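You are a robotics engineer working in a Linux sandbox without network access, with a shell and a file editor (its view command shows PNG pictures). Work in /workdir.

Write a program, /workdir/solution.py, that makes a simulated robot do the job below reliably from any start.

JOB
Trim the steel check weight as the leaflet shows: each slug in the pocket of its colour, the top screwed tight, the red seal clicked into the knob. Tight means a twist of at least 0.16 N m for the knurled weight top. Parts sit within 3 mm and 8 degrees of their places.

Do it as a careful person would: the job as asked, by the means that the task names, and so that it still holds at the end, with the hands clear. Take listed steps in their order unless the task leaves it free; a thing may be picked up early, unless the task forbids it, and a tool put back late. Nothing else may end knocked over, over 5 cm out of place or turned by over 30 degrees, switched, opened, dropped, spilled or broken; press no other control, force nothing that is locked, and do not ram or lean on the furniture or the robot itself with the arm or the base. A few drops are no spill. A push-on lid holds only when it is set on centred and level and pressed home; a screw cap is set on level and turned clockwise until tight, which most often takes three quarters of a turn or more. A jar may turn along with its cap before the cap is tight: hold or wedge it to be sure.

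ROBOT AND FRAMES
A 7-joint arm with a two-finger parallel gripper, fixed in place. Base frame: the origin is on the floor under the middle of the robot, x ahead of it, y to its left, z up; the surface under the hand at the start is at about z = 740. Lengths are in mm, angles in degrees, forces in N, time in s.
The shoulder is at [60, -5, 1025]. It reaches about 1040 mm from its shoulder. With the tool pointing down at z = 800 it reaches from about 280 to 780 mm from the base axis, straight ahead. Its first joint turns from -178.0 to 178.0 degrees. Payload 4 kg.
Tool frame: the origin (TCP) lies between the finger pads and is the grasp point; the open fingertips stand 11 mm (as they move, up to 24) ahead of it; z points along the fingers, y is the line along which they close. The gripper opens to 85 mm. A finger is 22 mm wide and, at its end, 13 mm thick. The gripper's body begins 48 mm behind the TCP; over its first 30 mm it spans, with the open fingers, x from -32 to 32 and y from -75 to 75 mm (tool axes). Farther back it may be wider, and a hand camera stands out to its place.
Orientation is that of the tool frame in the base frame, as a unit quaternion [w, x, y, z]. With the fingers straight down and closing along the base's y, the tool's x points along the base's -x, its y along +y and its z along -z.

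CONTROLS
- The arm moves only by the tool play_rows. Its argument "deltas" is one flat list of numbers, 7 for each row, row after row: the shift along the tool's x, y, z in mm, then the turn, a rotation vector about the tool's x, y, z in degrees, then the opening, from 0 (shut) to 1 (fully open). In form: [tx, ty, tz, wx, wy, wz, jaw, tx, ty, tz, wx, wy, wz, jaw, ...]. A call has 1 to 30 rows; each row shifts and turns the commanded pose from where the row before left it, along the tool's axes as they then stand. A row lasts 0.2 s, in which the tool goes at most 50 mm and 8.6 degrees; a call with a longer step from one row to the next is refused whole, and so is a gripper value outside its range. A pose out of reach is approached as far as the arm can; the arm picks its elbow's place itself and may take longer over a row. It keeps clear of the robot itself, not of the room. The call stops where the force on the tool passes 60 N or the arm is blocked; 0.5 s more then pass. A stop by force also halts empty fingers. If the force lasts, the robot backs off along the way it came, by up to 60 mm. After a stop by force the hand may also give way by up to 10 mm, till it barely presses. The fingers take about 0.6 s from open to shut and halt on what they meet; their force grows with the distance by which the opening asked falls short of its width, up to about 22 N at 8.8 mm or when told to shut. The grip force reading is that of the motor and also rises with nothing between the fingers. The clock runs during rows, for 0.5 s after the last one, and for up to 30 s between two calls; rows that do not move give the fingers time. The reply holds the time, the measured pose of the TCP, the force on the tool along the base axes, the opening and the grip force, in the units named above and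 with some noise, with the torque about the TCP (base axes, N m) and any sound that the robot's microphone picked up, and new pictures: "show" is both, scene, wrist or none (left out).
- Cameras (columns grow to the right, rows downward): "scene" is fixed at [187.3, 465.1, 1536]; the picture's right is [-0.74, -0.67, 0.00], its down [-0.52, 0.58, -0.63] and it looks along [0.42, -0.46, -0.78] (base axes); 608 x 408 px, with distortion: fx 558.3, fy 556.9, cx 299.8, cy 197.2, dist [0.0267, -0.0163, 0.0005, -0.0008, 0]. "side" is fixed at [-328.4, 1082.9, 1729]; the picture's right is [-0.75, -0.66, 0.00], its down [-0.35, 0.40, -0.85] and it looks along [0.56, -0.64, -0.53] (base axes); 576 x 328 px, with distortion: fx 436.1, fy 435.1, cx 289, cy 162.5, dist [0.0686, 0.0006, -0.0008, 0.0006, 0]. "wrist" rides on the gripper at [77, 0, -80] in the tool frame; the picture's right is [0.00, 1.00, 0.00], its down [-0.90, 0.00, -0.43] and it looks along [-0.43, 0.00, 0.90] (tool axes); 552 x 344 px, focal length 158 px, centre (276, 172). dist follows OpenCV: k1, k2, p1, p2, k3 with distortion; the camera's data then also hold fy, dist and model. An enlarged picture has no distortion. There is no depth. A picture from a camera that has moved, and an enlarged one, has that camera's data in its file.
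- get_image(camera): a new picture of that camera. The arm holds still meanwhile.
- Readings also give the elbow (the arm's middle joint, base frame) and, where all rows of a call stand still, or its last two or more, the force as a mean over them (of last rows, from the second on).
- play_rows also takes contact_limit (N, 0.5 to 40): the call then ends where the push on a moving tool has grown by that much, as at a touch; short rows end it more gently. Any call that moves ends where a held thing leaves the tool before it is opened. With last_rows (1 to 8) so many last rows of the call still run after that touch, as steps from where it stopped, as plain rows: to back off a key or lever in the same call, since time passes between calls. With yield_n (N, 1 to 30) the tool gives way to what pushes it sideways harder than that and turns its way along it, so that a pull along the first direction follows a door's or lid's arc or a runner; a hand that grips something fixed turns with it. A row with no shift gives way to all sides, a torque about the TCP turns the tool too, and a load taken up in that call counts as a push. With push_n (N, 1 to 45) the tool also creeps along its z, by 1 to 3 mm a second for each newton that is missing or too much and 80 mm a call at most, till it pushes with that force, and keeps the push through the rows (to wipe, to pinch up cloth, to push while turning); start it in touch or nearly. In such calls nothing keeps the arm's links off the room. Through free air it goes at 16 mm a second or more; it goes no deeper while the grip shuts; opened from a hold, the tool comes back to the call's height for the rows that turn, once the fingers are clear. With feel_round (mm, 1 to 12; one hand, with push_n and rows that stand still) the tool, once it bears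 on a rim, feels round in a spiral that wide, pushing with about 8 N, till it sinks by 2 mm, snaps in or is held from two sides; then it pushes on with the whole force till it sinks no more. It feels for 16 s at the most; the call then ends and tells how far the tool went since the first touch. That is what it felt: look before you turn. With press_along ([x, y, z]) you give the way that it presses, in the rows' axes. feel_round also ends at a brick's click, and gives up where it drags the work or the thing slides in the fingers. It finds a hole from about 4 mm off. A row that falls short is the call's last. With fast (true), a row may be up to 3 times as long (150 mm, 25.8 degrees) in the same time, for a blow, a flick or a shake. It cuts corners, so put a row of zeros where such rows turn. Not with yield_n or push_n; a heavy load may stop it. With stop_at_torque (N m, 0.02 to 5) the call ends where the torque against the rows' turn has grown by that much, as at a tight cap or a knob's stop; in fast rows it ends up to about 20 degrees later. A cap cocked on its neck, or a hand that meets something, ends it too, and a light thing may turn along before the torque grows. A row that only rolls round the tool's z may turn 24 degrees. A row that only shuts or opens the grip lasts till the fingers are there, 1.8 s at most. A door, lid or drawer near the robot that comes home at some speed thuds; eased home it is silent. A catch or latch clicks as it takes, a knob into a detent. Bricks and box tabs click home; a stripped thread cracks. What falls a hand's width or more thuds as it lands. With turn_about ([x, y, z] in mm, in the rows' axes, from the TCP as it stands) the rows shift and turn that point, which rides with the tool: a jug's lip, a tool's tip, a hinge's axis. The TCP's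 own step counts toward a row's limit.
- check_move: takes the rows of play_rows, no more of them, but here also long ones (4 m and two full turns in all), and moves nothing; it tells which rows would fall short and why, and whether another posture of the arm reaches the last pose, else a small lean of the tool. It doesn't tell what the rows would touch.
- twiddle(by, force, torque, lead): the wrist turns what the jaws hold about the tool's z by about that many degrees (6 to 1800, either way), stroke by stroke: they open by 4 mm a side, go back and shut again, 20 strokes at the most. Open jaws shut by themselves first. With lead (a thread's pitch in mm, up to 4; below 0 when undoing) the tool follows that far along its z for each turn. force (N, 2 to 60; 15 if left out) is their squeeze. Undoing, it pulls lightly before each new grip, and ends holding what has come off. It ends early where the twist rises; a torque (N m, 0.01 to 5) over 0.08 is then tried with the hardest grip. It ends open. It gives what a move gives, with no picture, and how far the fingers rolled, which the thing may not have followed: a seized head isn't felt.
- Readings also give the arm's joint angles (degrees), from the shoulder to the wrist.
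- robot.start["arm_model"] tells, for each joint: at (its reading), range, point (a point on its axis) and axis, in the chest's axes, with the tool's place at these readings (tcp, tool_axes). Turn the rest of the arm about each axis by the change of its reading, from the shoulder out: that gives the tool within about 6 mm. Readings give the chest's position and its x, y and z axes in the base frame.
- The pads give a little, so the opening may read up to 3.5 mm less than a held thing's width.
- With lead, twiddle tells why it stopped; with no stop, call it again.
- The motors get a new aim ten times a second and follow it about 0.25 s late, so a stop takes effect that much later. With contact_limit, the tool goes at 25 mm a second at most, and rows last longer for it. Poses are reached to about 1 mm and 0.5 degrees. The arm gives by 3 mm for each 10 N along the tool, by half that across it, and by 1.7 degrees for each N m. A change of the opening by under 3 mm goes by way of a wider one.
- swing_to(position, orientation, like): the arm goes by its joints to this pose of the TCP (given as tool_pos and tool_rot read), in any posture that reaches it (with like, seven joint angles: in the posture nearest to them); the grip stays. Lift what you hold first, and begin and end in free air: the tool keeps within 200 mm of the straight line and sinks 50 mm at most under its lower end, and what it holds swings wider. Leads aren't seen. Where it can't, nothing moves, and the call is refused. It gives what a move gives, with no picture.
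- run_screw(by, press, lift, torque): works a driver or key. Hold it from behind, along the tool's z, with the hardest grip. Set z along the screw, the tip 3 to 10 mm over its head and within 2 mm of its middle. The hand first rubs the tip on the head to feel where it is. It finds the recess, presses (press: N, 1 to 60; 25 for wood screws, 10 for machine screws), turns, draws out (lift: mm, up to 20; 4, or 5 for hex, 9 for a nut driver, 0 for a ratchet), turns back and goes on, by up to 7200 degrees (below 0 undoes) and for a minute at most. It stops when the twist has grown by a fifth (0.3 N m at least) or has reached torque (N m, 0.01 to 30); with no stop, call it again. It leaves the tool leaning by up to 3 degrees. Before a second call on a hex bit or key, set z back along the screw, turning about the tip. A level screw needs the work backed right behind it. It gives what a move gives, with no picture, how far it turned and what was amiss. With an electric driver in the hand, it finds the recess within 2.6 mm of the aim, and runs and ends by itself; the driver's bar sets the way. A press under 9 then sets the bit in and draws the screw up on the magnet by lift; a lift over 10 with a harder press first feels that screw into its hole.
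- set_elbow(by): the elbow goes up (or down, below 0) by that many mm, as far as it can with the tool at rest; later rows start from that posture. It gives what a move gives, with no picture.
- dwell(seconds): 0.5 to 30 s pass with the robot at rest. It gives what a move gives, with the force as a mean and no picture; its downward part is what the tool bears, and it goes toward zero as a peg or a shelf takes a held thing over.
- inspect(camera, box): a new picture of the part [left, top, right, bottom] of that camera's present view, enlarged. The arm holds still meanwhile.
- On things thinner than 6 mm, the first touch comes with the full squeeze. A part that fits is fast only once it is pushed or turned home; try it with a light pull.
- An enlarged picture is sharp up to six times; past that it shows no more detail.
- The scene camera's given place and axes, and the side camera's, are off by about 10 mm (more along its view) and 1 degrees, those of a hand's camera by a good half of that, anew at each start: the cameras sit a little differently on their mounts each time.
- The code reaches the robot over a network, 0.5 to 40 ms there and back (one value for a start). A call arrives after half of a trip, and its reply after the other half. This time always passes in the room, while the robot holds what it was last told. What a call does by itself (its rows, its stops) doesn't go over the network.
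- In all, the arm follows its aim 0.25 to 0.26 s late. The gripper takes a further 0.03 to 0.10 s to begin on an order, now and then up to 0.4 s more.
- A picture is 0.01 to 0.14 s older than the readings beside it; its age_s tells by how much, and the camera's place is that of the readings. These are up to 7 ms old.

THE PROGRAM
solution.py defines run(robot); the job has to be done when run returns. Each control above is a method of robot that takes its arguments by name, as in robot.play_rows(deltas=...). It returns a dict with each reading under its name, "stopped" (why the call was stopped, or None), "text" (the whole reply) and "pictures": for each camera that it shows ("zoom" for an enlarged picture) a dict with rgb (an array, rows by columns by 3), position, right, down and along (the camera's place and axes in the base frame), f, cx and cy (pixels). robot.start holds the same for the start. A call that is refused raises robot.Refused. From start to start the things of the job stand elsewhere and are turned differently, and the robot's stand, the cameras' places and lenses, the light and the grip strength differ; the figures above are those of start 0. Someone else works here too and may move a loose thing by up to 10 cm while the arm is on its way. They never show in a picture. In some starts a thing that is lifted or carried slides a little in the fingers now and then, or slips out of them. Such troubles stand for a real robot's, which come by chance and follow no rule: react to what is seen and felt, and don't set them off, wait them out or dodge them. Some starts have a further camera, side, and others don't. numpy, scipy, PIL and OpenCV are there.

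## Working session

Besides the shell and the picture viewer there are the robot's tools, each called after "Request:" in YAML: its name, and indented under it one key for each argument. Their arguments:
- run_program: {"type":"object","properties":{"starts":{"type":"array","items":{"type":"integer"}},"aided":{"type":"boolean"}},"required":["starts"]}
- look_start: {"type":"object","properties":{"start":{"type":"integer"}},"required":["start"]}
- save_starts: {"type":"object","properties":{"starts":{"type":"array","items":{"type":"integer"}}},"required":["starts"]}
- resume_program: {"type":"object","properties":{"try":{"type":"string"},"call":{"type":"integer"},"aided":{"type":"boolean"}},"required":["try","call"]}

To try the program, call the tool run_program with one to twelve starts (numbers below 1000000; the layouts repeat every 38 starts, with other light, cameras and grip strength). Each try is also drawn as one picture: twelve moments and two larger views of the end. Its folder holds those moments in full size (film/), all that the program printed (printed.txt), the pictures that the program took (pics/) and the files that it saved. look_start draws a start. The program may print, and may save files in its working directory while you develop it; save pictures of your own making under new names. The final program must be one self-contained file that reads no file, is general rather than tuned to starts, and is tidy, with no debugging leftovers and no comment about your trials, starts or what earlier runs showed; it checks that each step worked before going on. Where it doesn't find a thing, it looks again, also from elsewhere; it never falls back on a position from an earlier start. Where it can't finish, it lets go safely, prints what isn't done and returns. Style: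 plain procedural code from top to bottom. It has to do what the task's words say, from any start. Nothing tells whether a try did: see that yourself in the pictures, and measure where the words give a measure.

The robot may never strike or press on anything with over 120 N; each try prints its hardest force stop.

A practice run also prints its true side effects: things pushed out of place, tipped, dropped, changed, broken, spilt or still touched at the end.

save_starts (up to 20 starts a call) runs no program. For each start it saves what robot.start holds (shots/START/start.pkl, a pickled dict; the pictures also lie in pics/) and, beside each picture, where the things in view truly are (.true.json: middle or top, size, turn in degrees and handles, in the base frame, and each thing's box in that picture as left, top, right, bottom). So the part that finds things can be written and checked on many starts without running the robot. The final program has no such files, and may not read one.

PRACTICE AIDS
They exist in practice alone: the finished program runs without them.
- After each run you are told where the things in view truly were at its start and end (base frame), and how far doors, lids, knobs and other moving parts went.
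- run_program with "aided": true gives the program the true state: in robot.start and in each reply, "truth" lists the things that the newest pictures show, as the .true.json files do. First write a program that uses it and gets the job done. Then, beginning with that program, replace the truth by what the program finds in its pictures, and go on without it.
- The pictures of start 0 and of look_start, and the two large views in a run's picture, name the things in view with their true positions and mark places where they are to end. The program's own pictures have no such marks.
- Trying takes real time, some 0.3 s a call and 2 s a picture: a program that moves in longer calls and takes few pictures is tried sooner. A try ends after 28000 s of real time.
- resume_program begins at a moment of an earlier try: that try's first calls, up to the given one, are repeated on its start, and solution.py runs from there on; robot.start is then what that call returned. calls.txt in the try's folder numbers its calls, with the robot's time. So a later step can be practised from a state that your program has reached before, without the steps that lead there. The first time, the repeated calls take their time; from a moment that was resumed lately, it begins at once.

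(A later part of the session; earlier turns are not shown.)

```bash
cd /workdir; echo ==20; grep -n -B6 -A8 "blocked" runs/026_start20/log.txt | cut -c1-170 | head -30; echo ==21; cut -c1-170 runs/026_start21/log.txt | sed -n 14,75p
```

```text
==20
115-[342.2 c278]   feel False [ 0.3  1.  -0.4] foot [  0.2   1.  -11. ]
116-[349.5 c283]   proud yellow -1.0
117-[352.7 c286]   see top mid [636.   42.4 767.9] ax [0.0, 0.0, 1.0] q 0.91 n8 err [ 0.   0.4 -0.1] tilt 0
118-[353.9 c288]   see top mid [636.2  42.5 767.9] ax [0.0, 0.0, 1.0] q 0.91 n8 err [ 0.2  0.5 -0.1] tilt 0
119-[357.6 c290]   feel False [-0.1 -0.5 -0.5]
120-[360.3 c292] picked top [636.3  42.5 840.4   0.    0. ] held [-0.3  0.  66.1] w 35.7 cpu 0.7
121:[360.3 c293]    stop: row 22: the arm was blocked (hand on so None [604.2, -71.3, 850.7] [-0.1, -0.3, -4.6] [0.15, 0.05, 0.01]
122:[365.2 c293] >> Trying the top again: stopped in row 22: the arm was blocked (hand on something outside); the commanded pose is now the measured one
123-[371.3 c296]    stop: row 16: the force on the tool changed b None [605.9, -80.0, 806.5] [0.0, -0.2, -2.6] [0.03, 0.0, -0.03]
124-[375.0 c296]   feel True [1.1 0.2 6.5] foot [  70.9 -269.9  -95.5]
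125-[377.8 c298] set down [606.2 -80.  851.8  -8.6  -0.3] cpu 0.5
126-[381.5 c301]   proud top None
127-[385.4 c304]   see top mid [604.6 -80.1 767.9] ax [0.0, 0.0, 1.0] q 0.90 n1 err [-0.4 -0.1 -0.1] tilt 0
128-[386.6 c306]   see top mid [604.6 -80.2 767.9] ax [0.0, 0.0, 1.0] q 0.90 n1 err [-0.4 -0.2 -0.1] tilt 0
129-[390.4 c308]   feel False [0.3 0.3 0.4]
130-[393.1 c310] picked top [604.7 -80.4 841.2 -15.    0. ] held [-0.6 -0.  66.4] w 34.8 cpu 0.7
==21
[ 60.6 c52]   hold [-0.3 -0.  42.8] -0.1 red mid [529.7  89.9 879. ] ax [-0.0, 0.01, 1.0] q 0.00 n0 err [ 0.7 -0.1 -0. ] tilt 0
[ 60.6 c53]   mouth [-0.15, 0.1, 0.0]
[ 60.6 c53]   approach [10.8 -0.1 16. ]
[ 65.8 c56]   feel False [0.1 0.4 0. ] foot [ -0.1   0.2 -16. ]
[ 70.7 c61]   proud red -0.5
[ 73.9 c64]   see green mid [720.4 185.7 754. ] ax [0.0, 0.0, 1.0] q 1.04 n2 err [ 0.4  0.7 -0. ] tilt 0
[ 75.1 c66]   see green mid [720.4 185.5 754. ] ax [0.0, 0.0, 1.0] q 1.04 n2 err [ 0.4  0.5 -0. ] tilt 0
[ 78.4 c68]   feel False [-0.4  0.1 -0.3]
[ 81.0 c70] picked green [720.  185.6 818.   45.    0. ] held [ 0.4 -0.  42.8] w 15.6 cpu 0.7
[ 86.0 c73]    stop:  thud [599.1, 118.4, 884.2] [-0.3, 1.2, 0.4] [0.0, -0.02, -0.01]
[ 87.6 c74]    stop:  thud [599.1, 118.4, 884.2] [-0.5, -0.9, -0.5] [0.0, 0.01, 0.02]
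[ 87.6 c74] DROPPED green carry [599.2 118.6 884.2  25.4   4.3]
[ 87.6 c74] >> Trying the green slug again: dropped on purpose
[ 87.6 c75]    stop:  thud [557.2, 75.8, 912.9] [0.2, -0.4, -0.1] [0.02, -0.02, 0.01]
[ 91.7 c77]   proud green None
[ 94.4 c85]   see top mid [ 638.4 -119.6  768. ] ax [0.0, 0.0, 1.0] q 0.93 n1 err [ 0.4  2.4 -0. ] tilt 0
[ 94.4 c85]   see green mid [687.1 107.2 748. ] ax [-1.0, 0.08, 0.0] q 0.86 n1 err [ 0.1  0.2 -0. ] tilt 90
[ 94.4 c85]   see blue mid [631.8 291.9 754. ] ax [0.0, 0.0, 1.0] q 0.84 n1 err [ 0.8  0.9 -0. ] tilt 0
[ 94.4 c85]   see seal mid [664.7  40.2 748.5] ax [0.0, 0.0, 1.0] q 0.84 n1 err [0.7 1.2 0.5] tilt 0
[ 99.8 c88]   see green mid [686.8 106.8 748. ] ax [1.0, -0.06, 0.0] q 0.92 n2 err [-0.2 -0.2 -0. ] tilt 90
[104.8 c91]   see green mid [687.1 106.7 748. ] ax [1.0, -0.06, 0.0] q 0.94 n3 err [ 0.1 -0.3 -0. ] tilt 90
[104.8 c91]   see seal mid [660.7  43.5 748.5] ax [0.0, 0.0, -1.0] q 0.61 n2 err [-3.3  4.5  0.5] tilt 0
[109.6 c94]   see green mid [686.9 106.8 748. ] ax [1.0, -0.06, 0.0] q 0.92 n3 err [-0.1 -0.2 -0. ] tilt 90
[111.0 c96]   see green mid [686.9 106.9 748. ] ax [1.0, -0.06, 0.0] q 0.92 n3 err [-0.1 -0.1 -0. ] tilt 90
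[114.5 c98]   feel False [ 0.2 -0.4 -0.7]
[117.1 c100] picked green [693.8 106.6 802.1  -3.6   0. ] held [-20.7  -0.   18.8] w 16.1 cpu 3.3
[117.1 c100]   approach None
[125.2 c103]    stop: row 16: the force on the tool changed b None [573.3, -224.5, 766.7] [-0.5, -0.3, -0.5] [0.05, -0.01, -0.01]
[129.0 c103]   feel True [ 0.5 -0.7  6. ] foot [ -16.4 -314.4  -88. ]
[131.9 c105] set down [ 573.5 -224.2  811.9   35.7   -0.1] cpu 1.7
[136.3 c108]   see green mid [ 568.4 -229.   748. ] ax [-0.81, -0.58, 0.0] q 0.97 n1 err [ 0.4  0.  -0. ] tilt 90
[142.2 c111]   see green mid [ 568.7 -228.6  748. ] ax [0.81, 0.58, 0.0] q 0.89 n2 err [ 0.7  0.4 -0. ] tilt 90
[147.1 c114]   see green mid [ 568.2 -228.6  748. ] ax [0.81, 0.59, 0.0] q 0.97 n3 err [ 0.2  0.4 -0. ] tilt 90
[152.4 c117]   see green mid [ 568.2 -228.9  748. ] ax [0.81, 0.59, 0.0] q 0.97 n3 err [ 0.2  0.1 -0. ] tilt 90
[153.7 c119]   see green mid [ 568.3 -228.9  748. ] ax [0.81, 0.58, 0.0] q 0.97 n3 err [ 0.3  0.1 -0. ] tilt 90
[157.2 c121]   feel False [ 0.   0.1 -0.3]
[159.8 c123] picked green [ 548.8 -243.   798.9   35.7   60. ] held [ 5.4  0.  40.7] w 15.7 cpu 2.0
[159.8 c123]   approach [ 18.6 -30.1  10.5]
[165.7 c126]   hold [ 5.4  0.  40.7] -30.1 green mid [505.1  54.4 878.1] ax [0.0, 0.0, 1.0] q 0.00 n0 err [0.1 0.4 0.1] tilt 180
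[165.7 c127]   mouth [-0.24, -0.07, 0.0]
[165.7 c127]   approach [ 18.6 -30.1  10.5]
[170.4 c130]   feel False [-0.3  0.5 -0.6] foot [ -0.6   0.3 -11.1]
[175.9 c135]   proud green -0.5
[180.0 c138]   see blue mid [631.6 291.5 754. ] ax [0.0, 0.0, 1.0] q 0.91 n2 err [ 0.6  0.5 -0. ] tilt 0
[181.1 c140]   see blue mid [631.6 291.7 754. ] ax [0.0, 0.0, 1.0] q 0.92 n2 err [ 0.6  0.7 -0. ] tilt 0
[184.3 c142]   feel False [ 0.  -0.2 -0.5]
[187.0 c144] picked blue [631.6 291.1 817.6  90.    0. ] held [ 0.3  0.  42.7] w 13.4 cpu 0.6
[187.0 c144]   approach [ 8.2 -0.2  5.5]
[191.9 c147]   hold [ 0.3  0.  42.7] -0.2 blue mid [529.   67.5 877.7] ax [0.01, -0.0, 1.0] q 0.00 n0 err [-0.   0.5 -0.3] tilt 1
[191.9 c148]   mouth [-0.28, -0.05, 0.0]
[191.9 c148]   approach [ 8.2 -0.2  5.5]
[197.0 c152]   feel False [-0.1  0.1  0.6] foot [-0.4  0.  -4.9]
[201.9 c157]   proud blue 0.0
[209.0 c168]   see top mid [ 638.3 -119.7  768. ] ax [0.0, 0.0, 1.0] q 0.93 n1 err [ 0.3  2.3 -0. ] tilt 0
[209.0 c168]   see seal mid [664.4  40.4 748. ] ax [0.81, -0.19, 0.56] q 0.69 n2 err [0.4 1.4 0. ] tilt 0
[213.1 c176]   see top mid [ 638.2 -118.8  768. ] ax [0.0, 0.0, 1.0] q 0.77 n2 err [ 0.2  3.2 -0. ] tilt 0
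[213.1 c176]   see seal mid [664.9  40.6 748.5] ax [0.0, 0.0, 1.0] q 0.54 n3 err [0.9 1.6 0.5] tilt 0
[218.5 c184]   see top mid [ 638.2 -121.1  768. ] ax [0.0, 0.0, 1.0] q 0.94 n3 err [ 0.2  0.9 -0. ] tilt 0
[218.5 c184]   see seal mid [664.8  40.1 748.5] ax [0.0, 0.0, 1.0] q 0.86 n4 err [0.8 1.1 0.5] tilt 0
[223.1 c192]   see top mid [ 637.6 -120.   768. ] ax [0.0, 0.0, 1.0] q 0.92 n4 err [-0.4  2.  -0. ] tilt 0
[223.1 c192]   see seal mid [664.3  40.3 748.5] ax [0.0, 0.0, 1.0] q 0.86 n5 err [0.3 1.3 0.5] tilt 0
[228.4 c200]   see top mid [ 638.4 -118.6  768. ] ax [0.0, 0.0, 1.0] q 0.69 n5 err [ 0.4  3.4 -0. ] tilt 0
```

```bash
cd /workdir && echo ==23; grep -A26 "DROPPED yellow" runs/026_start23/log.txt | cut -c1-170; tail -8 runs/026_start23/log.txt | cut -c1-170;  echo ==24; grep -A30 "DROPPED yellow" runs/026_start24/log.txt | cut -c1-170
```

```text
==23
[189.5 c162] DROPPED yellow carry [527.5 124.2 888.8  15.9  10. ]
[189.5 c162] >> Trying the yellow slug again: dropped on purpose
[193.1 c165]   proud yellow None
[196.1 c173]   see top mid [481.5 -47.5 767.8] ax [0.0, 0.0, 1.0] q 0.94 n1 err [-0.5  1.5 -0.2] tilt 0
[196.1 c173]   see seal mid [620.5 369.7 748.3] ax [0.0, 0.0, 1.0] q 0.89 n1 err [-0.5 -0.3  0.3] tilt 0
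[196.1 c173]   see yellow mid [475.   95.8 745.3] ax [0.97, -0.24, 0.0] q 0.83 n1 err [-0.  -0.2 -0.7] tilt 90
[201.2 c174] >> Trying the yellow slug again: the arm fell short
[204.0 c175] >> Trying the yellow slug again: the arm fell short
[205.9 c178]   proud yellow None
[209.2 c179] >> Trying the yellow slug again: the arm fell short
[212.0 c180] >> Trying the yellow slug again: the arm fell short
[213.9 c183]   proud yellow None
[217.0 c184] >> Trying the yellow slug again: the arm fell short
[219.7 c185] >> Trying the yellow slug again: the arm fell short
[221.6 c188]   proud yellow None
[224.7 c189] >> Trying the yellow slug again: the arm fell short
[227.5 c190] >> Trying the yellow slug again: the arm fell short
[229.4 c193]   proud yellow None
[232.5 c194] >> Trying the yellow slug again: the arm fell short
[235.2 c195] >> Trying the yellow slug again: the arm fell short
[237.1 c198]   proud yellow None
[240.8 c199] >> Trying the yellow slug again: the arm fell short
[243.7 c200] >> Trying the yellow slug again: the arm fell short
[245.6 c203]   proud yellow None
[248.7 c204] >> Trying the yellow slug again: the arm fell short
[251.7 c205] >> Trying the yellow slug again: the arm fell short
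[253.6 c208]   proud yellow None
[264.5 c214] >> Trying the yellow slug again: the arm fell short
[267.4 c215] >> Trying the yellow slug again: the arm fell short
[269.3 c218]   proud yellow None
[269.3 c219]    stop: row 12: the force on the tool passed it None [501.0, 86.8, 849.1] [-0.5, -1.1, 1.4] [0.02, -0.01, -0.02]
[272.2 c219] >> Trying the yellow slug again: stopped in row 12: the force on the tool passed its limit at 60 N (the readings are from after the stop); the commanded pose
[272.2 c219] >> Stopped: the yellow slug could not be fitted
[272.2 c219] >> Not done: yellow slug, top, seal
[272.2 c219] end
==24
[320.3 c198] DROPPED yellow carry [481.  218.3 862.   72.7   7.5]
[320.3 c198] >> Trying the yellow slug again: dropped on purpose
[324.9 c201]   proud yellow None
[327.8 c209]   see top mid [498.4  14.2 768.6] ax [0.0, 0.0, 1.0] q 0.92 n1 err [1.4 1.2 0.6] tilt 0
[327.8 c209]   see seal mid [511.6 -60.  749.1] ax [0.0, 0.0, 1.0] q 0.84 n1 err [1.6 1.  1.1] tilt 0
[327.8 c209]   see yellow mid [492.5 203.8 746.1] ax [-0.46, 0.89, 0.0] q 0.80 n1 err [1.5 0.8 0.1] tilt 90
[333.0 c212]   see yellow mid [492.1 204.1 746.1] ax [-0.44, 0.9, 0.0] q 0.90 n2 err [1.1 1.1 0.1] tilt 90
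[338.5 c215]   see yellow mid [491.3 204.1 746.1] ax [0.44, -0.9, 0.0] q 0.94 n3 err [0.3 1.1 0.1] tilt 90
[341.7 c218]   see yellow mid [491.5 203.4 746.1] ax [-0.43, 0.9, 0.0] q 0.91 n4 err [0.5 0.4 0.1] tilt 90
[342.9 c220]   see yellow mid [491.3 203.6 746.1] ax [-0.43, 0.9, 0.0] q 0.91 n4 err [0.3 0.6 0.1] tilt 90
[346.2 c222]   feel False [ 0.1 -0.7  0.7]
[347.7 c224]    stop: row 3: the held thing left the tool; th None [485.0, 218.0, 788.0] [0.5, 0.6, 1.0] [0.03, 0.04, -0.05]
[350.3 c225] >> Trying the yellow slug again: the yellow slug has left the fingers
[356.7 c229]   proud yellow None
[359.6 c237]   see top mid [498.2  14.2 768.6] ax [0.0, 0.0, 1.0] q 0.92 n1 err [1.2 1.2 0.6] tilt 0
[359.6 c237]   see seal mid [511.5 -60.1 749.1] ax [0.0, 0.0, 1.0] q 0.83 n1 err [1.5 0.9 1.1] tilt 0
[359.6 c237]   see yellow mid [494.5 185.2 746.1] ax [0.46, 0.89, 0.0] q 0.83 n1 err [1.5 0.2 0.1] tilt 90
[364.7 c240]   see yellow mid [494.5 185.7 746.1] ax [-0.47, -0.88, 0.0] q 0.84 n2 err [1.5 0.7 0.1] tilt 90
[370.2 c243]   see yellow mid [493.8 185.1 746.1] ax [0.47, 0.88, 0.0] q 0.94 n3 err [0.8 0.1 0.1] tilt 90
[376.0 c246]   see yellow mid [493.8 185.5 746.1] ax [0.46, 0.89, 0.0] q 0.90 n4 err [0.8 0.5 0.1] tilt 90
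[379.4 c249]   see yellow mid [493.6 185.8 746.1] ax [-0.46, -0.89, 0.0] q 0.90 n4 err [0.6 0.8 0.1] tilt 90
[383.6 c251]   feel False [0.2 0.3 0.8]
[389.0 c254] >> Trying the yellow slug again: the fingers shut to 0 mm at the yellow slug
[393.5 c257]   proud yellow None
[396.4 c265]   see top mid [498.7  14.3 768.6] ax [0.0, 0.0, 1.0] q 0.92 n1 err [1.7 1.3 0.6] tilt 0
[396.4 c265]   see seal mid [511.8 -59.9 749.1] ax [0.0, 0.0, 1.0] q 0.83 n1 err [1.8 1.1 1.1] tilt 0
[396.4 c265]   see yellow mid [491.7 178.  746.1] ax [0.79, 0.61, 0.0] q 0.79 n1 err [1.7 1.  0.1] tilt 90
[396.4 c266]    stop: row 12: the force on the tool passed it None [517.4, 189.2, 858.4] [-1.1, 1.7, -0.2] [0.09, 0.03, 0.02]
[400.7 c266] >> Trying the yellow slug again: stopped in row 12: the force on the tool passed its limit at 71 N (the readings are from after the stop); the commanded pose
[403.4 c269]   proud yellow None
[403.4 c270]    stop: row 8: the force on the tool passed its None [519.8, 187.4, 859.4] [-0.8, 0.9, 1.3] [-0.03, -0.05, -0.01]
```

View /workdir/runs/026_start20/film.png

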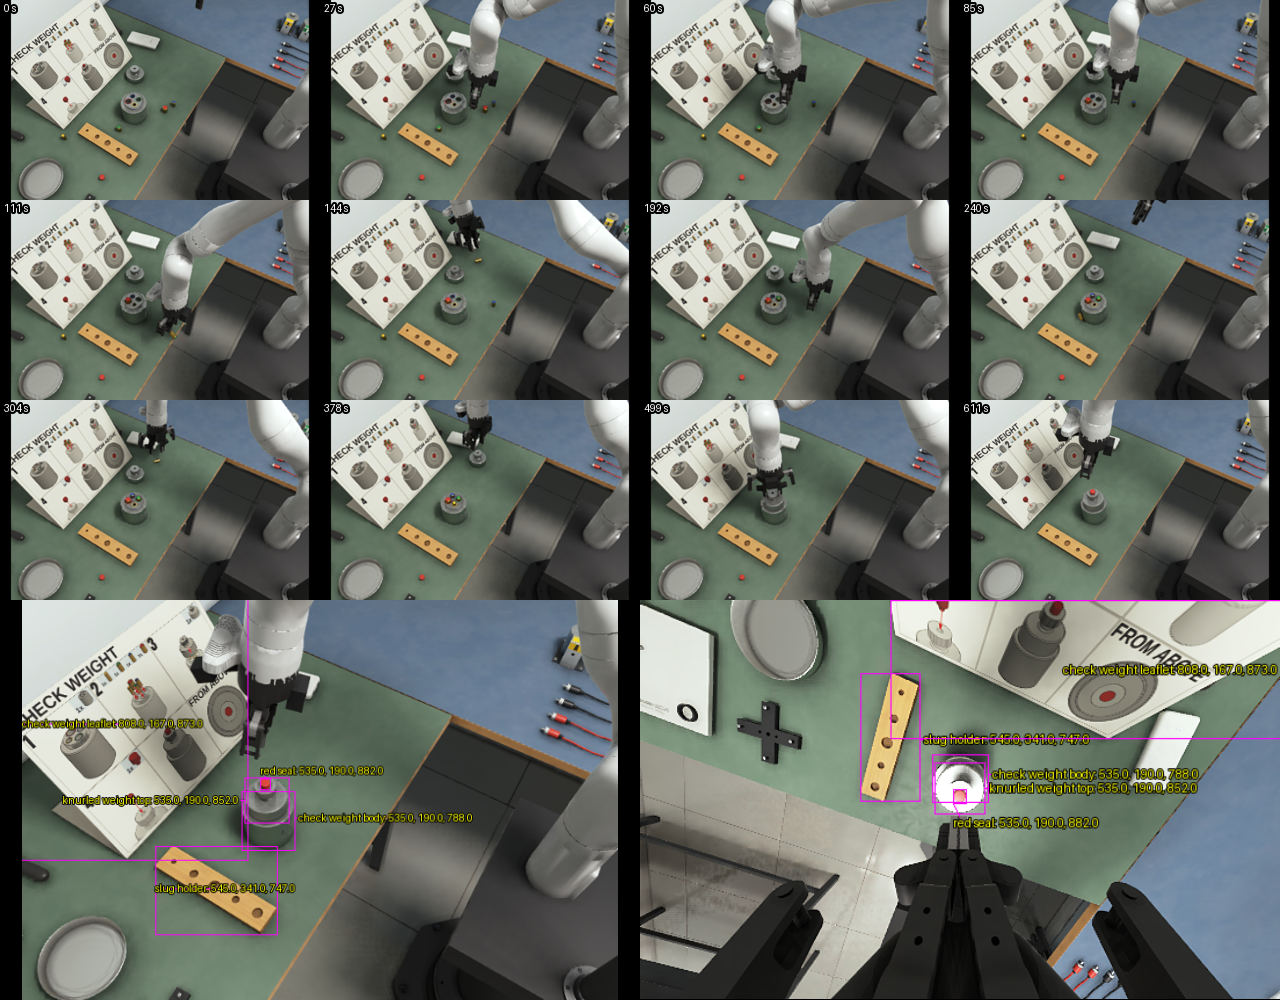

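```bash
cd /workdir && ls runs/026_start20 runs/026_start20/film; grep -E "leaflets" runs/026_start20/log.txt; echo ==22;  grep -A400 "DROPPED top" runs/026_start22/log.txt | grep -E "DROP|>>|picked|set down|approach|see (top|seal)|hold" | cut -c1-150 | head -90
```

```text
runs/026_start20:
calls.txt
film
film.png
log.pkl
log.txt
pics
printed.txt
solution.py
state_180.pkl
state_298.pkl
state_411.pkl
state_74.pkl

runs/026_start20/film:
00_0s.png
01_27s.png
02_60s.png
03_85s.png
04_111s.png
05_144s.png
06_192s.png
07_240s.png
08_304s.png
09_378s.png
10_499s.png
11_611s.png
[ 42.8 c40] leaflets [array([839.8, 154.3, 829.9])] green 0.108
==22
[318.9 c248] DROPPED top tilt [460.  399.9 829.9 -12.8  65.2]
[318.9 c248] >> Trying the top again: dropped on purpose
[328.6 c259]   see top mid [538.4 393.8 767.9] ax [0.0, 0.0, 1.0] q 0.95 n1 err [-1.6  1.8 -0.1] tilt 0
[328.6 c259]   see seal mid [196.  727.9 748.4] ax [0.0, 0.0, 1.0] q 0.87 n2 err [-0.   0.9  0.4] tilt 0
[333.6 c262]   see top mid [540.2 393.2 767.9] ax [0.0, 0.0, 1.0] q 0.87 n2 err [ 0.2  1.2 -0.1] tilt 0
[334.8 c264]   see top mid [540.1 393.3 767.9] ax [0.0, 0.0, 1.0] q 0.87 n2 err [ 0.1  1.3 -0.1] tilt 0
[341.1 c268] picked top [539.4 393.3 840.5  45.    0. ] held [ 0.7 -0.  66.3] w 35.3 cpu 1.5
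[341.1 c268]   approach [63.6 -0.1  7. ]
[347.0 c271]   hold [ 0.7  0.  69.9] -0.1 top mid [284.4 450.4 888.6] ax [0.0, -0.0, 1.0] q 0.00 n0 err [-0.6 -1.6 -2.4] tilt 0
[347.0 c271]   approach [63.6 -0.1  7. ]
[487.4 c362] >> The top was screwed on by 3.0 turns, to 0.47 N m.
[491.3 c365]   see seal mid [195.9 728.5 748.4] ax [0.0, 0.0, 1.0] q 0.83 n3 err [-0.1  1.5  0.4] tilt 0
[492.5 c367]   see seal mid [196.1 728.2 748.4] ax [0.0, 0.0, 1.0] q 0.79 n3 err [0.1 1.2 0.4] tilt 0
[498.6 c371] picked seal [195.7 726.6 807.9  75.    5. ] held [-1.   0.  32.6] w 15.6 cpu 0.6
[505.2 c375] DROPPED seal tilt [ 64.5 623.6 814.9  23.3  71.4]
[505.2 c375] >> Trying the seal again: dropped on purpose
[518.4 c386]   see seal mid [ 56.7 621.3 748. ] ax [0.72, -0.41, 0.56] q 0.76 n1 err [-0.3  1.3 -0. ] tilt 180
[523.0 c389]   see seal mid [ 57.4 620.4 748.4] ax [0.0, 0.0, -1.0] q 0.85 n2 err [0.4 0.4 0.4] tilt 180
[527.8 c392]   see seal mid [ 56.8 620.6 748.4] ax [0.0, 0.0, -1.0] q 0.89 n3 err [-0.2  0.6  0.4] tilt 180
[530.9 c395]   see seal mid [ 56.8 620.8 748.4] ax [0.0, 0.0, -1.0] q 0.87 n4 err [-0.2  0.8  0.4] tilt 180
[532.0 c397]   see seal mid [ 57.  620.6 748.4] ax [0.0, 0.0, -1.0] q 0.87 n4 err [-0.   0.6  0.4] tilt 180
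[538.1 c401] picked seal [ 47.5 624.  803.7 165.  -30. ] held [-3.1  0.  15. ] w 15.9 cpu 1.3
[538.1 c401]   approach None
[553.4 c406] set down [101.2 622.6 807.6  -0.8 -29.9] cpu 1.1
[556.4 c409]   see seal mid [ 67.8 623.9 748.4] ax [0.0, 0.0, -1.0] q 0.85 n1 err [-0.2  0.9  0.4] tilt 180
[561.2 c412]   see seal mid [ 68.1 623.8 748.4] ax [0.0, 0.0, -1.0] q 0.85 n2 err [0.1 0.8 0.4] tilt 180
[566.0 c415]   see seal mid [ 67.5 623.9 748.4] ax [0.0, 0.0, -1.0] q 0.89 n3 err [-0.5  0.9  0.4] tilt 180
[573.4 c418]   see seal mid [ 67.7 623.7 748.4] ax [0.0, 0.0, -1.0] q 0.85 n3 err [-0.3  0.7  0.4] tilt 180
[574.5 c420]   see seal mid [ 68.  623.9 748.4] ax [0.0, 0.0, -1.0] q 0.84 n3 err [-0.   0.9  0.4] tilt 180
[580.4 c424] picked seal [ 77.8 625.8 802.9  15.  -30. ] held [-3.5  0.  14.6] w 15.9 cpu 1.2
[580.4 c424]   approach None
[591.0 c429] set down [101.9 618.7 807.2  -0.7 -30.3] cpu 1.1
[594.0 c432]   see seal mid [ 68.7 619.5 748.4] ax [0.0, 0.0, -1.0] q 0.85 n1 err [-0.3  0.5  0.4] tilt 180
[598.8 c435]   see seal mid [ 68.3 619.6 748.4] ax [0.0, 0.0, -1.0] q 0.85 n2 err [-0.7  0.6  0.4] tilt 180
[603.6 c438]   see seal mid [ 68.3 619.8 748.4] ax [0.0, 0.0, -1.0] q 0.90 n3 err [-0.7  0.8  0.4] tilt 180
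[610.9 c441]   see seal mid [ 68.8 619.9 748.4] ax [0.0, 0.0, -1.0] q 0.85 n3 err [-0.2  0.9  0.4] tilt 180
[612.0 c443]   see seal mid [ 68.9 620.1 748.4] ax [0.0, 0.0, -1.0] q 0.85 n3 err [-0.1  1.1  0.4] tilt 180
[618.1 c447] picked seal [ 77.9 622.9 803.1  15.  -30. ] held [-2.4 -0.  14.9] w 15.9 cpu 1.2
[618.1 c447]   approach None
[628.8 c452] set down [ 99.9 619.1 807.8  -0.8 -29.8] cpu 1.1
[631.7 c455]   see seal mid [ 67.5 620.3 748.4] ax [0.0, 0.0, -1.0] q 0.85 n1 err [0.5 0.3 0.4] tilt 180
[636.5 c458]   see seal mid [ 67.2 620.1 748.4] ax [0.0, 0.0, -1.0] q 0.85 n2 err [0.2 0.1 0.4] tilt 180
[641.3 c461]   see seal mid [ 66.8 620.3 748.4] ax [0.0, 0.0, -1.0] q 0.89 n3 err [-0.2  0.3  0.4] tilt 180
[648.6 c464]   see seal mid [ 67.4 620.4 748.4] ax [0.0, 0.0, -1.0] q 0.85 n3 err [0.4 0.4 0.4] tilt 180
[649.8 c466]   see seal mid [ 67.2 620.2 748.4] ax [0.0, 0.0, -1.0] q 0.85 n3 err [0.2 0.2 0.4] tilt 180
[656.6 c471] picked seal [ 77.7 623.3 803.6  15.  -30. ] held [-3.1  0.  15.4] w 16.3 cpu 1.1
[656.6 c471]   approach None
[667.4 c476] set down [100.3 619.1 807.4  -0.7 -30. ] cpu 1.2
[670.4 c479]   see seal mid [ 68.4 620.2 748.4] ax [0.0, 0.0, -1.0] q 0.85 n1 err [0.4 0.2 0.4] tilt 180
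[675.2 c482]   see seal mid [ 68.2 620.1 748.4] ax [0.0, 0.0, -1.0] q 0.85 n2 err [0.2 0.1 0.4] tilt 180
[680.0 c485]   see seal mid [ 68.  620.1 748.4] ax [0.0, 0.0, -1.0] q 0.89 n3 err [-0.   0.1  0.4] tilt 180
[687.4 c488]   see seal mid [ 68.3 620.2 748.4] ax [0.0, 0.0, -1.0] q 0.85 n3 err [0.3 0.2 0.4] tilt 180
[688.5 c490]   see seal mid [ 68.5 620.2 748.4] ax [0.0, 0.0, -1.0] q 0.84 n3 err [0.5 0.2 0.4] tilt 180
[694.4 c494] >> Trying the seal again: the seal has left the fingers
[702.6 c506]   see seal mid [  1.  637.1 748. ] ax [0.73, -0.4, 0.56] q 0.77 n1 err [-0.   1.1 -0. ] tilt 180
[707.4 c509]   see seal mid [  1.1 637.  748.4] ax [0.0, 0.0, -1.0] q 0.83 n2 err [0.1 1.  0.4] tilt 180
[712.2 c512]   see seal mid [  0.7 637.1 748.4] ax [0.0, 0.0, -1.0] q 0.89 n3 err [-0.3  1.1  0.4] tilt 180
[719.7 c515]   see seal mid [  1.  636.8 748.4] ax [0.0, 0.0, -1.0] q 0.80 n4 err [0.  0.8 0.4] tilt 180
[720.9 c517]   see seal mid [  1.  636.8 748.4] ax [0.0, 0.0, -1.0] q 0.80 n4 err [-0.   0.8  0.4] tilt 180
[727.9 c522] picked seal [ 10.3 639.2 803.5  15.  -30. ] held [-2.3  0.  14.4] w 15.7 cpu 1.3
[727.9 c522]   approach None
[738.9 c527] set down [101.  619.7 807.7  -0.5 -29.9] cpu 1.1
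[741.8 c530]   see seal mid [ 68.9 619.6 748.4] ax [0.0, 0.0, -1.0] q 0.84 n1 err [-0.1  0.6  0.4] tilt 180
[746.6 c533]   see seal mid [ 68.6 619.3 748.4] ax [0.0, 0.0, -1.0] q 0.85 n2 err [-0.4  0.3  0.4] tilt 180
[751.5 c536]   see seal mid [ 68.2 619.7 748.4] ax [0.0, 0.0, -1.0] q 0.89 n3 err [-0.8  0.7  0.4] tilt 180
[758.9 c539]   see seal mid [ 68.7 619.5 748.4] ax [0.0, 0.0, -1.0] q 0.84 n3 err [-0.3  0.5  0.4] tilt 180
[760.0 c541]   see seal mid [ 68.5 619.5 748.4] ax [0.0, 0.0, -1.0] q 0.85 n3 err [-0.5  0.5  0.4] tilt 180
[765.9 c545] picked seal [ 77.6 622.9 802.8  15.  -30. ] held [-3.5 -0.  14.3] w 15.5 cpu 1.3
[765.9 c545]   approach None
[776.8 c550] set down [105.  622.1 807.3  -1.2 -30.2] cpu 1.2
[780.0 c553]   see seal mid [ 71.5 623.6 748.4] ax [0.0, 0.0, -1.0] q 0.85 n1 err [-0.5  0.6  0.4] tilt 180
[784.7 c556]   see seal mid [ 71.7 623.3 748.4] ax [0.0, 0.0, -1.0] q 0.84 n2 err [-0.3  0.3  0.4] tilt 180
[789.5 c559]   see seal mid [ 71.5 623.8 748.4] ax [0.0, 0.0, -1.0] q 0.90 n3 err [-0.5  0.8  0.4] tilt 180
[796.8 c562]   see seal mid [ 71.7 623.7 748.4] ax [0.0, 0.0, -1.0] q 0.85 n3 err [-0.3  0.7  0.4] tilt 180
[798.0 c564]   see seal mid [ 71.8 623.6 748.4] ax [0.0, 0.0, -1.0] q 0.84 n3 err [-0.2  0.6  0.4] tilt 180
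[803.9 c568] picked seal [ 81.6 626.5 803.4  15.  -30. ] held [-3.7  0.  15. ] w 16.1 cpu 1.3
[803.9 c568]   approach None
[815.0 c573] set down [105.2 622.6 807.5  -1.3 -29.4] cpu 1.2
[818.2 c576]   see seal mid [ 72.2 624.1 748.4] ax [0.0, 0.0, -1.0] q 0.85 n1 err [0.2 0.1 0.4] tilt 180
[822.9 c579]   see seal mid [ 72.4 624.  748.4] ax [0.0, 0.0, -1.0] q 0.85 n2 err [0.4 0.  0.4] tilt 180
[827.7 c582]   see seal mid [ 72.  624.1 748.4] ax [0.0, 0.0, -1.0] q 0.90 n3 err [-0.   0.1  0.4] tilt 180
[835.1 c585]   see seal mid [ 72.2 624.2 748.4] ax [0.0, 0.0, -1.0] q 0.85 n3 err [0.2 0.2 0.4] tilt 180
[836.2 c587]   see seal mid [ 72.5 624.2 748.4] ax [0.0, 0.0, -1.0] q 0.85 n3 err [0.5 0.2 0.4] tilt 180
[843.1 c592] picked seal [ 82.7 626.3 804.   15.  -30. ] held [-2.7 -0.  15.6] w 16.0 cpu 1.3
[843.1 c592]   approach None
[854.2 c597] set down [104.8 623.5 807.4  -1.1 -30.1] cpu 1.1
[857.6 c600]   see seal mid [ 71.8 625.5 748.4] ax [0.0, 0.0, -1.0] q 0.85 n1 err [-0.2  0.5  0.4] tilt 180
[862.2 c603]   see seal mid [ 71.7 625.2 748.4] ax [0.0, 0.0, -1.0] q 0.84 n2 err [-0.3  0.2  0.4] tilt 180
[867.0 c606]   see seal mid [ 71.2 625.4 748.4] ax [0.0, 0.0, -1.0] q 0.90 n3 err [-0.8  0.4  0.4] tilt 180
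[874.4 c609]   see seal mid [ 71.8 625.3 748.4] ax [0.0, 0.0, -1.0] q 0.85 n3 err [-0.2  0.3  0.4] tilt 180
```

```bash
cd /workdir && ls && cat mk.sh && wc -l src/*.py && cat src/a_head.py src/b_arm.py
```

```text
dev
mk.sh
mont.py
pics
runs
shots
solution.py
src
src_c3
start0
summ.py
summ2.py
t.py
v
#!/bin/sh
cd /workdir; cat src/[a-z]_*.py "$@" > solution.py; python3 -c "import ast;ast.parse(open('solution.py').read())"; wc -l solution.py
   80 src/a_head.py
  162 src/b_arm.py
   91 src/c_pics.py
  130 src/d_body.py
  262 src/e_parts.py
  237 src/f_room.py
  484 src/g_job.py
 1446 total
"""Trim the steel check weight: slugs into their pockets, top screwed tight, seal clicked in.

Lengths are in mm, angles in degrees. A hand pose is [x, y, z, heading, lean]: the heading is
that of the camera's side of the hand, and a positive lean tips the fingers towards it.
A part is a dict with its name, the middle of its foot and its axis from foot to head.
"""
from functools import lru_cache
from itertools import product

import cv2
import numpy as np
from scipy.optimize import least_squares, minimize
from scipy.spatial.transform import Rotation

UP = np.array([0.0, 0.0, 1.0])
CIRCLE = np.array([[np.cos(angle), np.sin(angle), 0.0] for angle in np.arange(24) * np.pi / 12])

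# Every part is a stack of cylinders along its axis: (from, to, radius).
SLUG_RADIUS = {"red": 9.5, "green": 8.0, "blue": 6.5, "yellow": 5.5}
SHAPES = {name: [(0, 28, radius)] for name, radius in SLUG_RADIUS.items()}
SHAPES["top"] = [(0, 30, 36), (30, 42, 11), (42, 56, 18)]
SHAPES["seal"] = [(0, 7, 4), (7, 17, 8)]
SHAPES["body"] = [(0, 82, 45), (82, 96, 30)]
RESTING_TILTS = {**dict.fromkeys(SLUG_RADIUS, (0, 90)), "top": (0, 90, 125, 180), "seal": (0, 56, 90, 180)}
LOOSE = [*SLUG_RADIUS, "top", "seal"]  # in the leaflet's order
GRIP_DEPTH = {**dict.fromkeys(SLUG_RADIUS, 9.0), "top": 13.0, "seal": 8.0}
SEAT_DEPTH = {**dict.fromkeys(SLUG_RADIUS, 16.0), "top": 7.0, "seal": 7.0}

TABLE_GUESS = 740.0
BODY_HEIGHT = 96.0
KNOB_HEIGHT = 140.0  # above the table, with the top screwed home
POCKET_CIRCLE = 17.68
RING_OFFSET = 1.75  # from a slug's radius to that of the coloured ring round its pocket
KNOB_HOLE_EDGES = (4.95, 0.0), (4.25, 0.7)  # radius and depth of the two edges of its chamfer
THREAD_PITCH = 1.5
TOP_HOME_DEPTH = 12.0  # SEAT_DEPTH is where it rests on the thread
SAFE_TWIST = 0.21  # N m: the 0.16 that counts as tight, and a margin for the sensor's noise
FIRM_TWIST = 0.31  # N m: no need to turn any harder
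RACK_HEIGHT = 15.0
LEAFLET_WIDTH, LEAFLET_HEIGHT, LEAFLET_DEPTH = 420.0, 270.0, 260.0
WORK_RADIUS = 430.0  # round the body

FULL_OPENING = 85.0
JAW_PLAY = 9.0  # how much wider than a part the fingers open
STANDOFF = 45.0

arm = {}
bench = {}


class Trouble(Exception):
    """A step did not work out; the message says what was seen or felt."""


def label(name):
    return name + " slug" if name in SLUG_RADIUS else name


def unit(vector):
    return vector / np.linalg.norm(vector)


def level(heading):
    """Horizontal unit vector(s) with this heading."""
    angle = np.radians(heading)
    return np.stack([np.cos(angle), np.sin(angle), 0 * angle], -1)


def heading_of(vector):
    return np.degrees(np.arctan2(vector[1], vector[0]))


def wrap(angle):
    return (angle + 180.0) % 360.0 - 180.0


def turned(rotation_vector):
    return Rotation.from_rotvec(rotation_vector, degrees=True).as_matrix()


# ---------------------------------------------------------------- moving the arm

def frame(pose):
    """The tool's axes, as columns, at a hand pose."""
    ahead = level(pose[3])
    lean = np.radians(pose[4])
    x = ahead * np.cos(lean) + UP * np.sin(lean)
    z = ahead * np.sin(lean) - UP * np.cos(lean)
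    return np.column_stack([x, [ahead[1], -ahead[0], 0.0], z])


def shifted(pose, shift):
    return np.concatenate([pose[:3] + shift, pose[3:]])


def backed(pose, distance):
    """The pose this far back along the fingers."""
    return shifted(pose, -distance * frame(pose)[:, 2])


def outward(point):
    """The heading from the shoulder to a point."""
    return heading_of(point[:3] - arm["shoulder"])


def hand_pose(point, heading, lean):
    """A pose whose heading is counted so that the wrist does not wind up."""
    return np.array([*point, outward(point) + wrap(heading - outward(point)), lean])


def tip_reach(opening):
    """How far the fingertips stand ahead of the TCP at this opening."""
    return np.interp(opening, [0, 20, 35, 50, 65, 85], [24.0, 24.0, 23.0, 21.0, 18.0, 11.0])


def learn_arm(start):
    """Take the shoulder's place and the lengths of the links from the arm's model."""
    model = start["arm_model"]
    points = np.array(model["point"])
    arm["shoulder"] = np.array(start["chest position"]) + [points[0][0], points[0][1], points[1][2]]
    ends = [points[1], points[3], points[5], np.array(model["tcp"])]
    arm["links"] = np.linalg.norm(np.diff(ends, axis=0), axis=1)


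def joints_for(pose):
    """Joint angles with the elbow up, or None where the pose is not within easy reach."""
    upper, fore, hand = arm["links"]
    axes = frame(pose)
    reach = pose[:3] - hand * axes[:, 2] - arm["shoulder"]
    span = np.linalg.norm(reach)
    if not 290 < span < upper + fore - 5 or np.hypot(*reach[:2]) < 200:
        return None
    bearing = heading_of(reach)
    elbow = np.arccos((span ** 2 - upper ** 2 - fore ** 2) / (2 * upper * fore))
    shoulder = np.arccos(reach[2] / span) - np.arctan2(fore * np.sin(elbow), upper + fore * np.cos(elbow))
    forearm = level(bearing) * np.sin(shoulder + elbow) + UP * np.cos(shoulder + elbow)
    side = level(bearing + 90)
    hinge = np.cross(forearm, axes[:, 2])
    bend = np.degrees(np.arccos(forearm @ axes[:, 2]))
    twist = -np.degrees(np.arctan2(np.cross(side, hinge) @ forearm, side @ hinge))
    roll = np.degrees(np.arctan2(np.cross(hinge, axes[:, 1]) @ axes[:, 2], -hinge @ axes[:, 1]))
    if not 12 < bend < 112 or abs(twist) > 100 or abs(roll) > 160 or abs(bearing) > 168:
        return None
    return [bearing, np.degrees(shoulder), 0.0, np.degrees(elbow), twist, bend, roll]


def note(reply):
    """Keep the readings of a reply."""
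    w, x, y, z = reply["tool_rot"]
    arm.update(reply=reply, at=np.array(reply["tool_pos"], float), width=reply["grip_width"],
               axes=Rotation.from_quat([x, y, z, w]).as_matrix(), heard=arm["heard"] + (reply.get("heard") or ""))
    return reply


def take_stock():
    """After a stop, go on from where the tool really is."""
    x, y, z = arm["axes"].T
    arm.update(pose=hand_pose(arm["at"], heading_of(y) + 90, np.degrees(np.arctan2(x[2], -z[2]))), aim=arm["axes"])


def between(start, end, step, turn):
    """Evenly spaced poses after start up to end."""
    change = end - start
    count = max(np.linalg.norm(change[:3]) / step, np.linalg.norm(change[3:]) / turn, 1)
    return np.linspace(start, end, int(np.ceil(count)) + 1)[1:]


def play(poses, **options):
    """Take the hand through these poses; return why it stopped, or None."""
    for first in range(0, len(poses), 30):
        deltas = []
        for pose in poses[first:first + 30]:
            axes = frame(pose)
            deltas += [*arm["aim"].T @ (pose[:3] - arm["pose"][:3]),
                       *Rotation.from_matrix(arm["aim"].T @ axes).as_rotvec(degrees=True),
                       arm["opening"] / FULL_OPENING]
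            arm.update(pose=np.array(pose, float), aim=axes)
        try:
            reply = note(arm["robot"].play_rows(deltas=[float(value) for value in deltas], **options))
        except arm["robot"].Refused as refusal:
            take_stock()
            raise Trouble(f"a move was refused: {refusal}") from refusal
        short = "push_n" not in options and np.linalg.norm(arm["at"] - arm["pose"][:3]) > 12
        if reply["stopped"] or short or "push_n" in options:
            take_stock()
        if arm["held"] and "left the tool" in (reply["stopped"] or ""):
            note(arm["robot"].dwell(seconds=1.0))
        if arm["held"] and arm["width"] < arm["held"]["width"] - 4:
            name, arm["held"] = arm["held"]["name"], None
            raise Trouble(f"the {label(name)} has left the fingers")
        if reply["stopped"] or short:
            return reply["stopped"] or "the arm fell short"
    return None


def move(pose, step=25.0, turn=8.0, **options):
    """A straight move and a moment of rest; return why it stopped, or None."""
    stopped = play([*between(arm["pose"], pose, step, turn), pose], **options)
    # Part of the miss at the end of one move is still there at the end of the next.
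    arm["pose"][:3] += 0.5 * (arm["at"] - arm["pose"][:3])
    return stopped


def settle(pose, tolerance):
    """Move to a pose in free air and correct till the readings show the hand there."""
    for _ in range(6):
        stopped = move(pose)
        if stopped:
            raise Trouble(stopped)
        miss = arm["at"] - pose[:3]
        if np.hypot(*miss[:2]) < tolerance and abs(miss[2]) < 2 * tolerance:
            return


def feel_to(pose, force):
    """Move slowly towards a pose; return whether something stopped the hand."""
    return move(pose, step=3.0, contact_limit=force) is not None


def set_jaws(opening):
    arm["opening"] = float(np.clip(opening, 0, FULL_OPENING))
    play([arm["pose"]] * 4)


def swing(pose):
    """Go to a pose by the joints, into the posture with the elbow up unless the robot's mast is in its way."""
    x, y, z, w = Rotation.from_matrix(frame(pose)).as_quat().tolist()
    for posture in ({"like": np.array(joints_for(pose)).tolist()}, {}):
        try:
            reply = note(arm["robot"].swing_to(position=pose[:3].tolist(), orientation=[w, x, y, z], **posture))
            break
        except arm["robot"].Refused:
            continue
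    else:
        raise Trouble("the arm found no way to its viewpoint")
    arm.update(pose=np.array(pose, float), aim=frame(pose))
    if reply["stopped"]:
        take_stock()
        raise Trouble("the arm was stopped on its way: " + reply["stopped"])
    note(arm["robot"].dwell(seconds=0.5))
```

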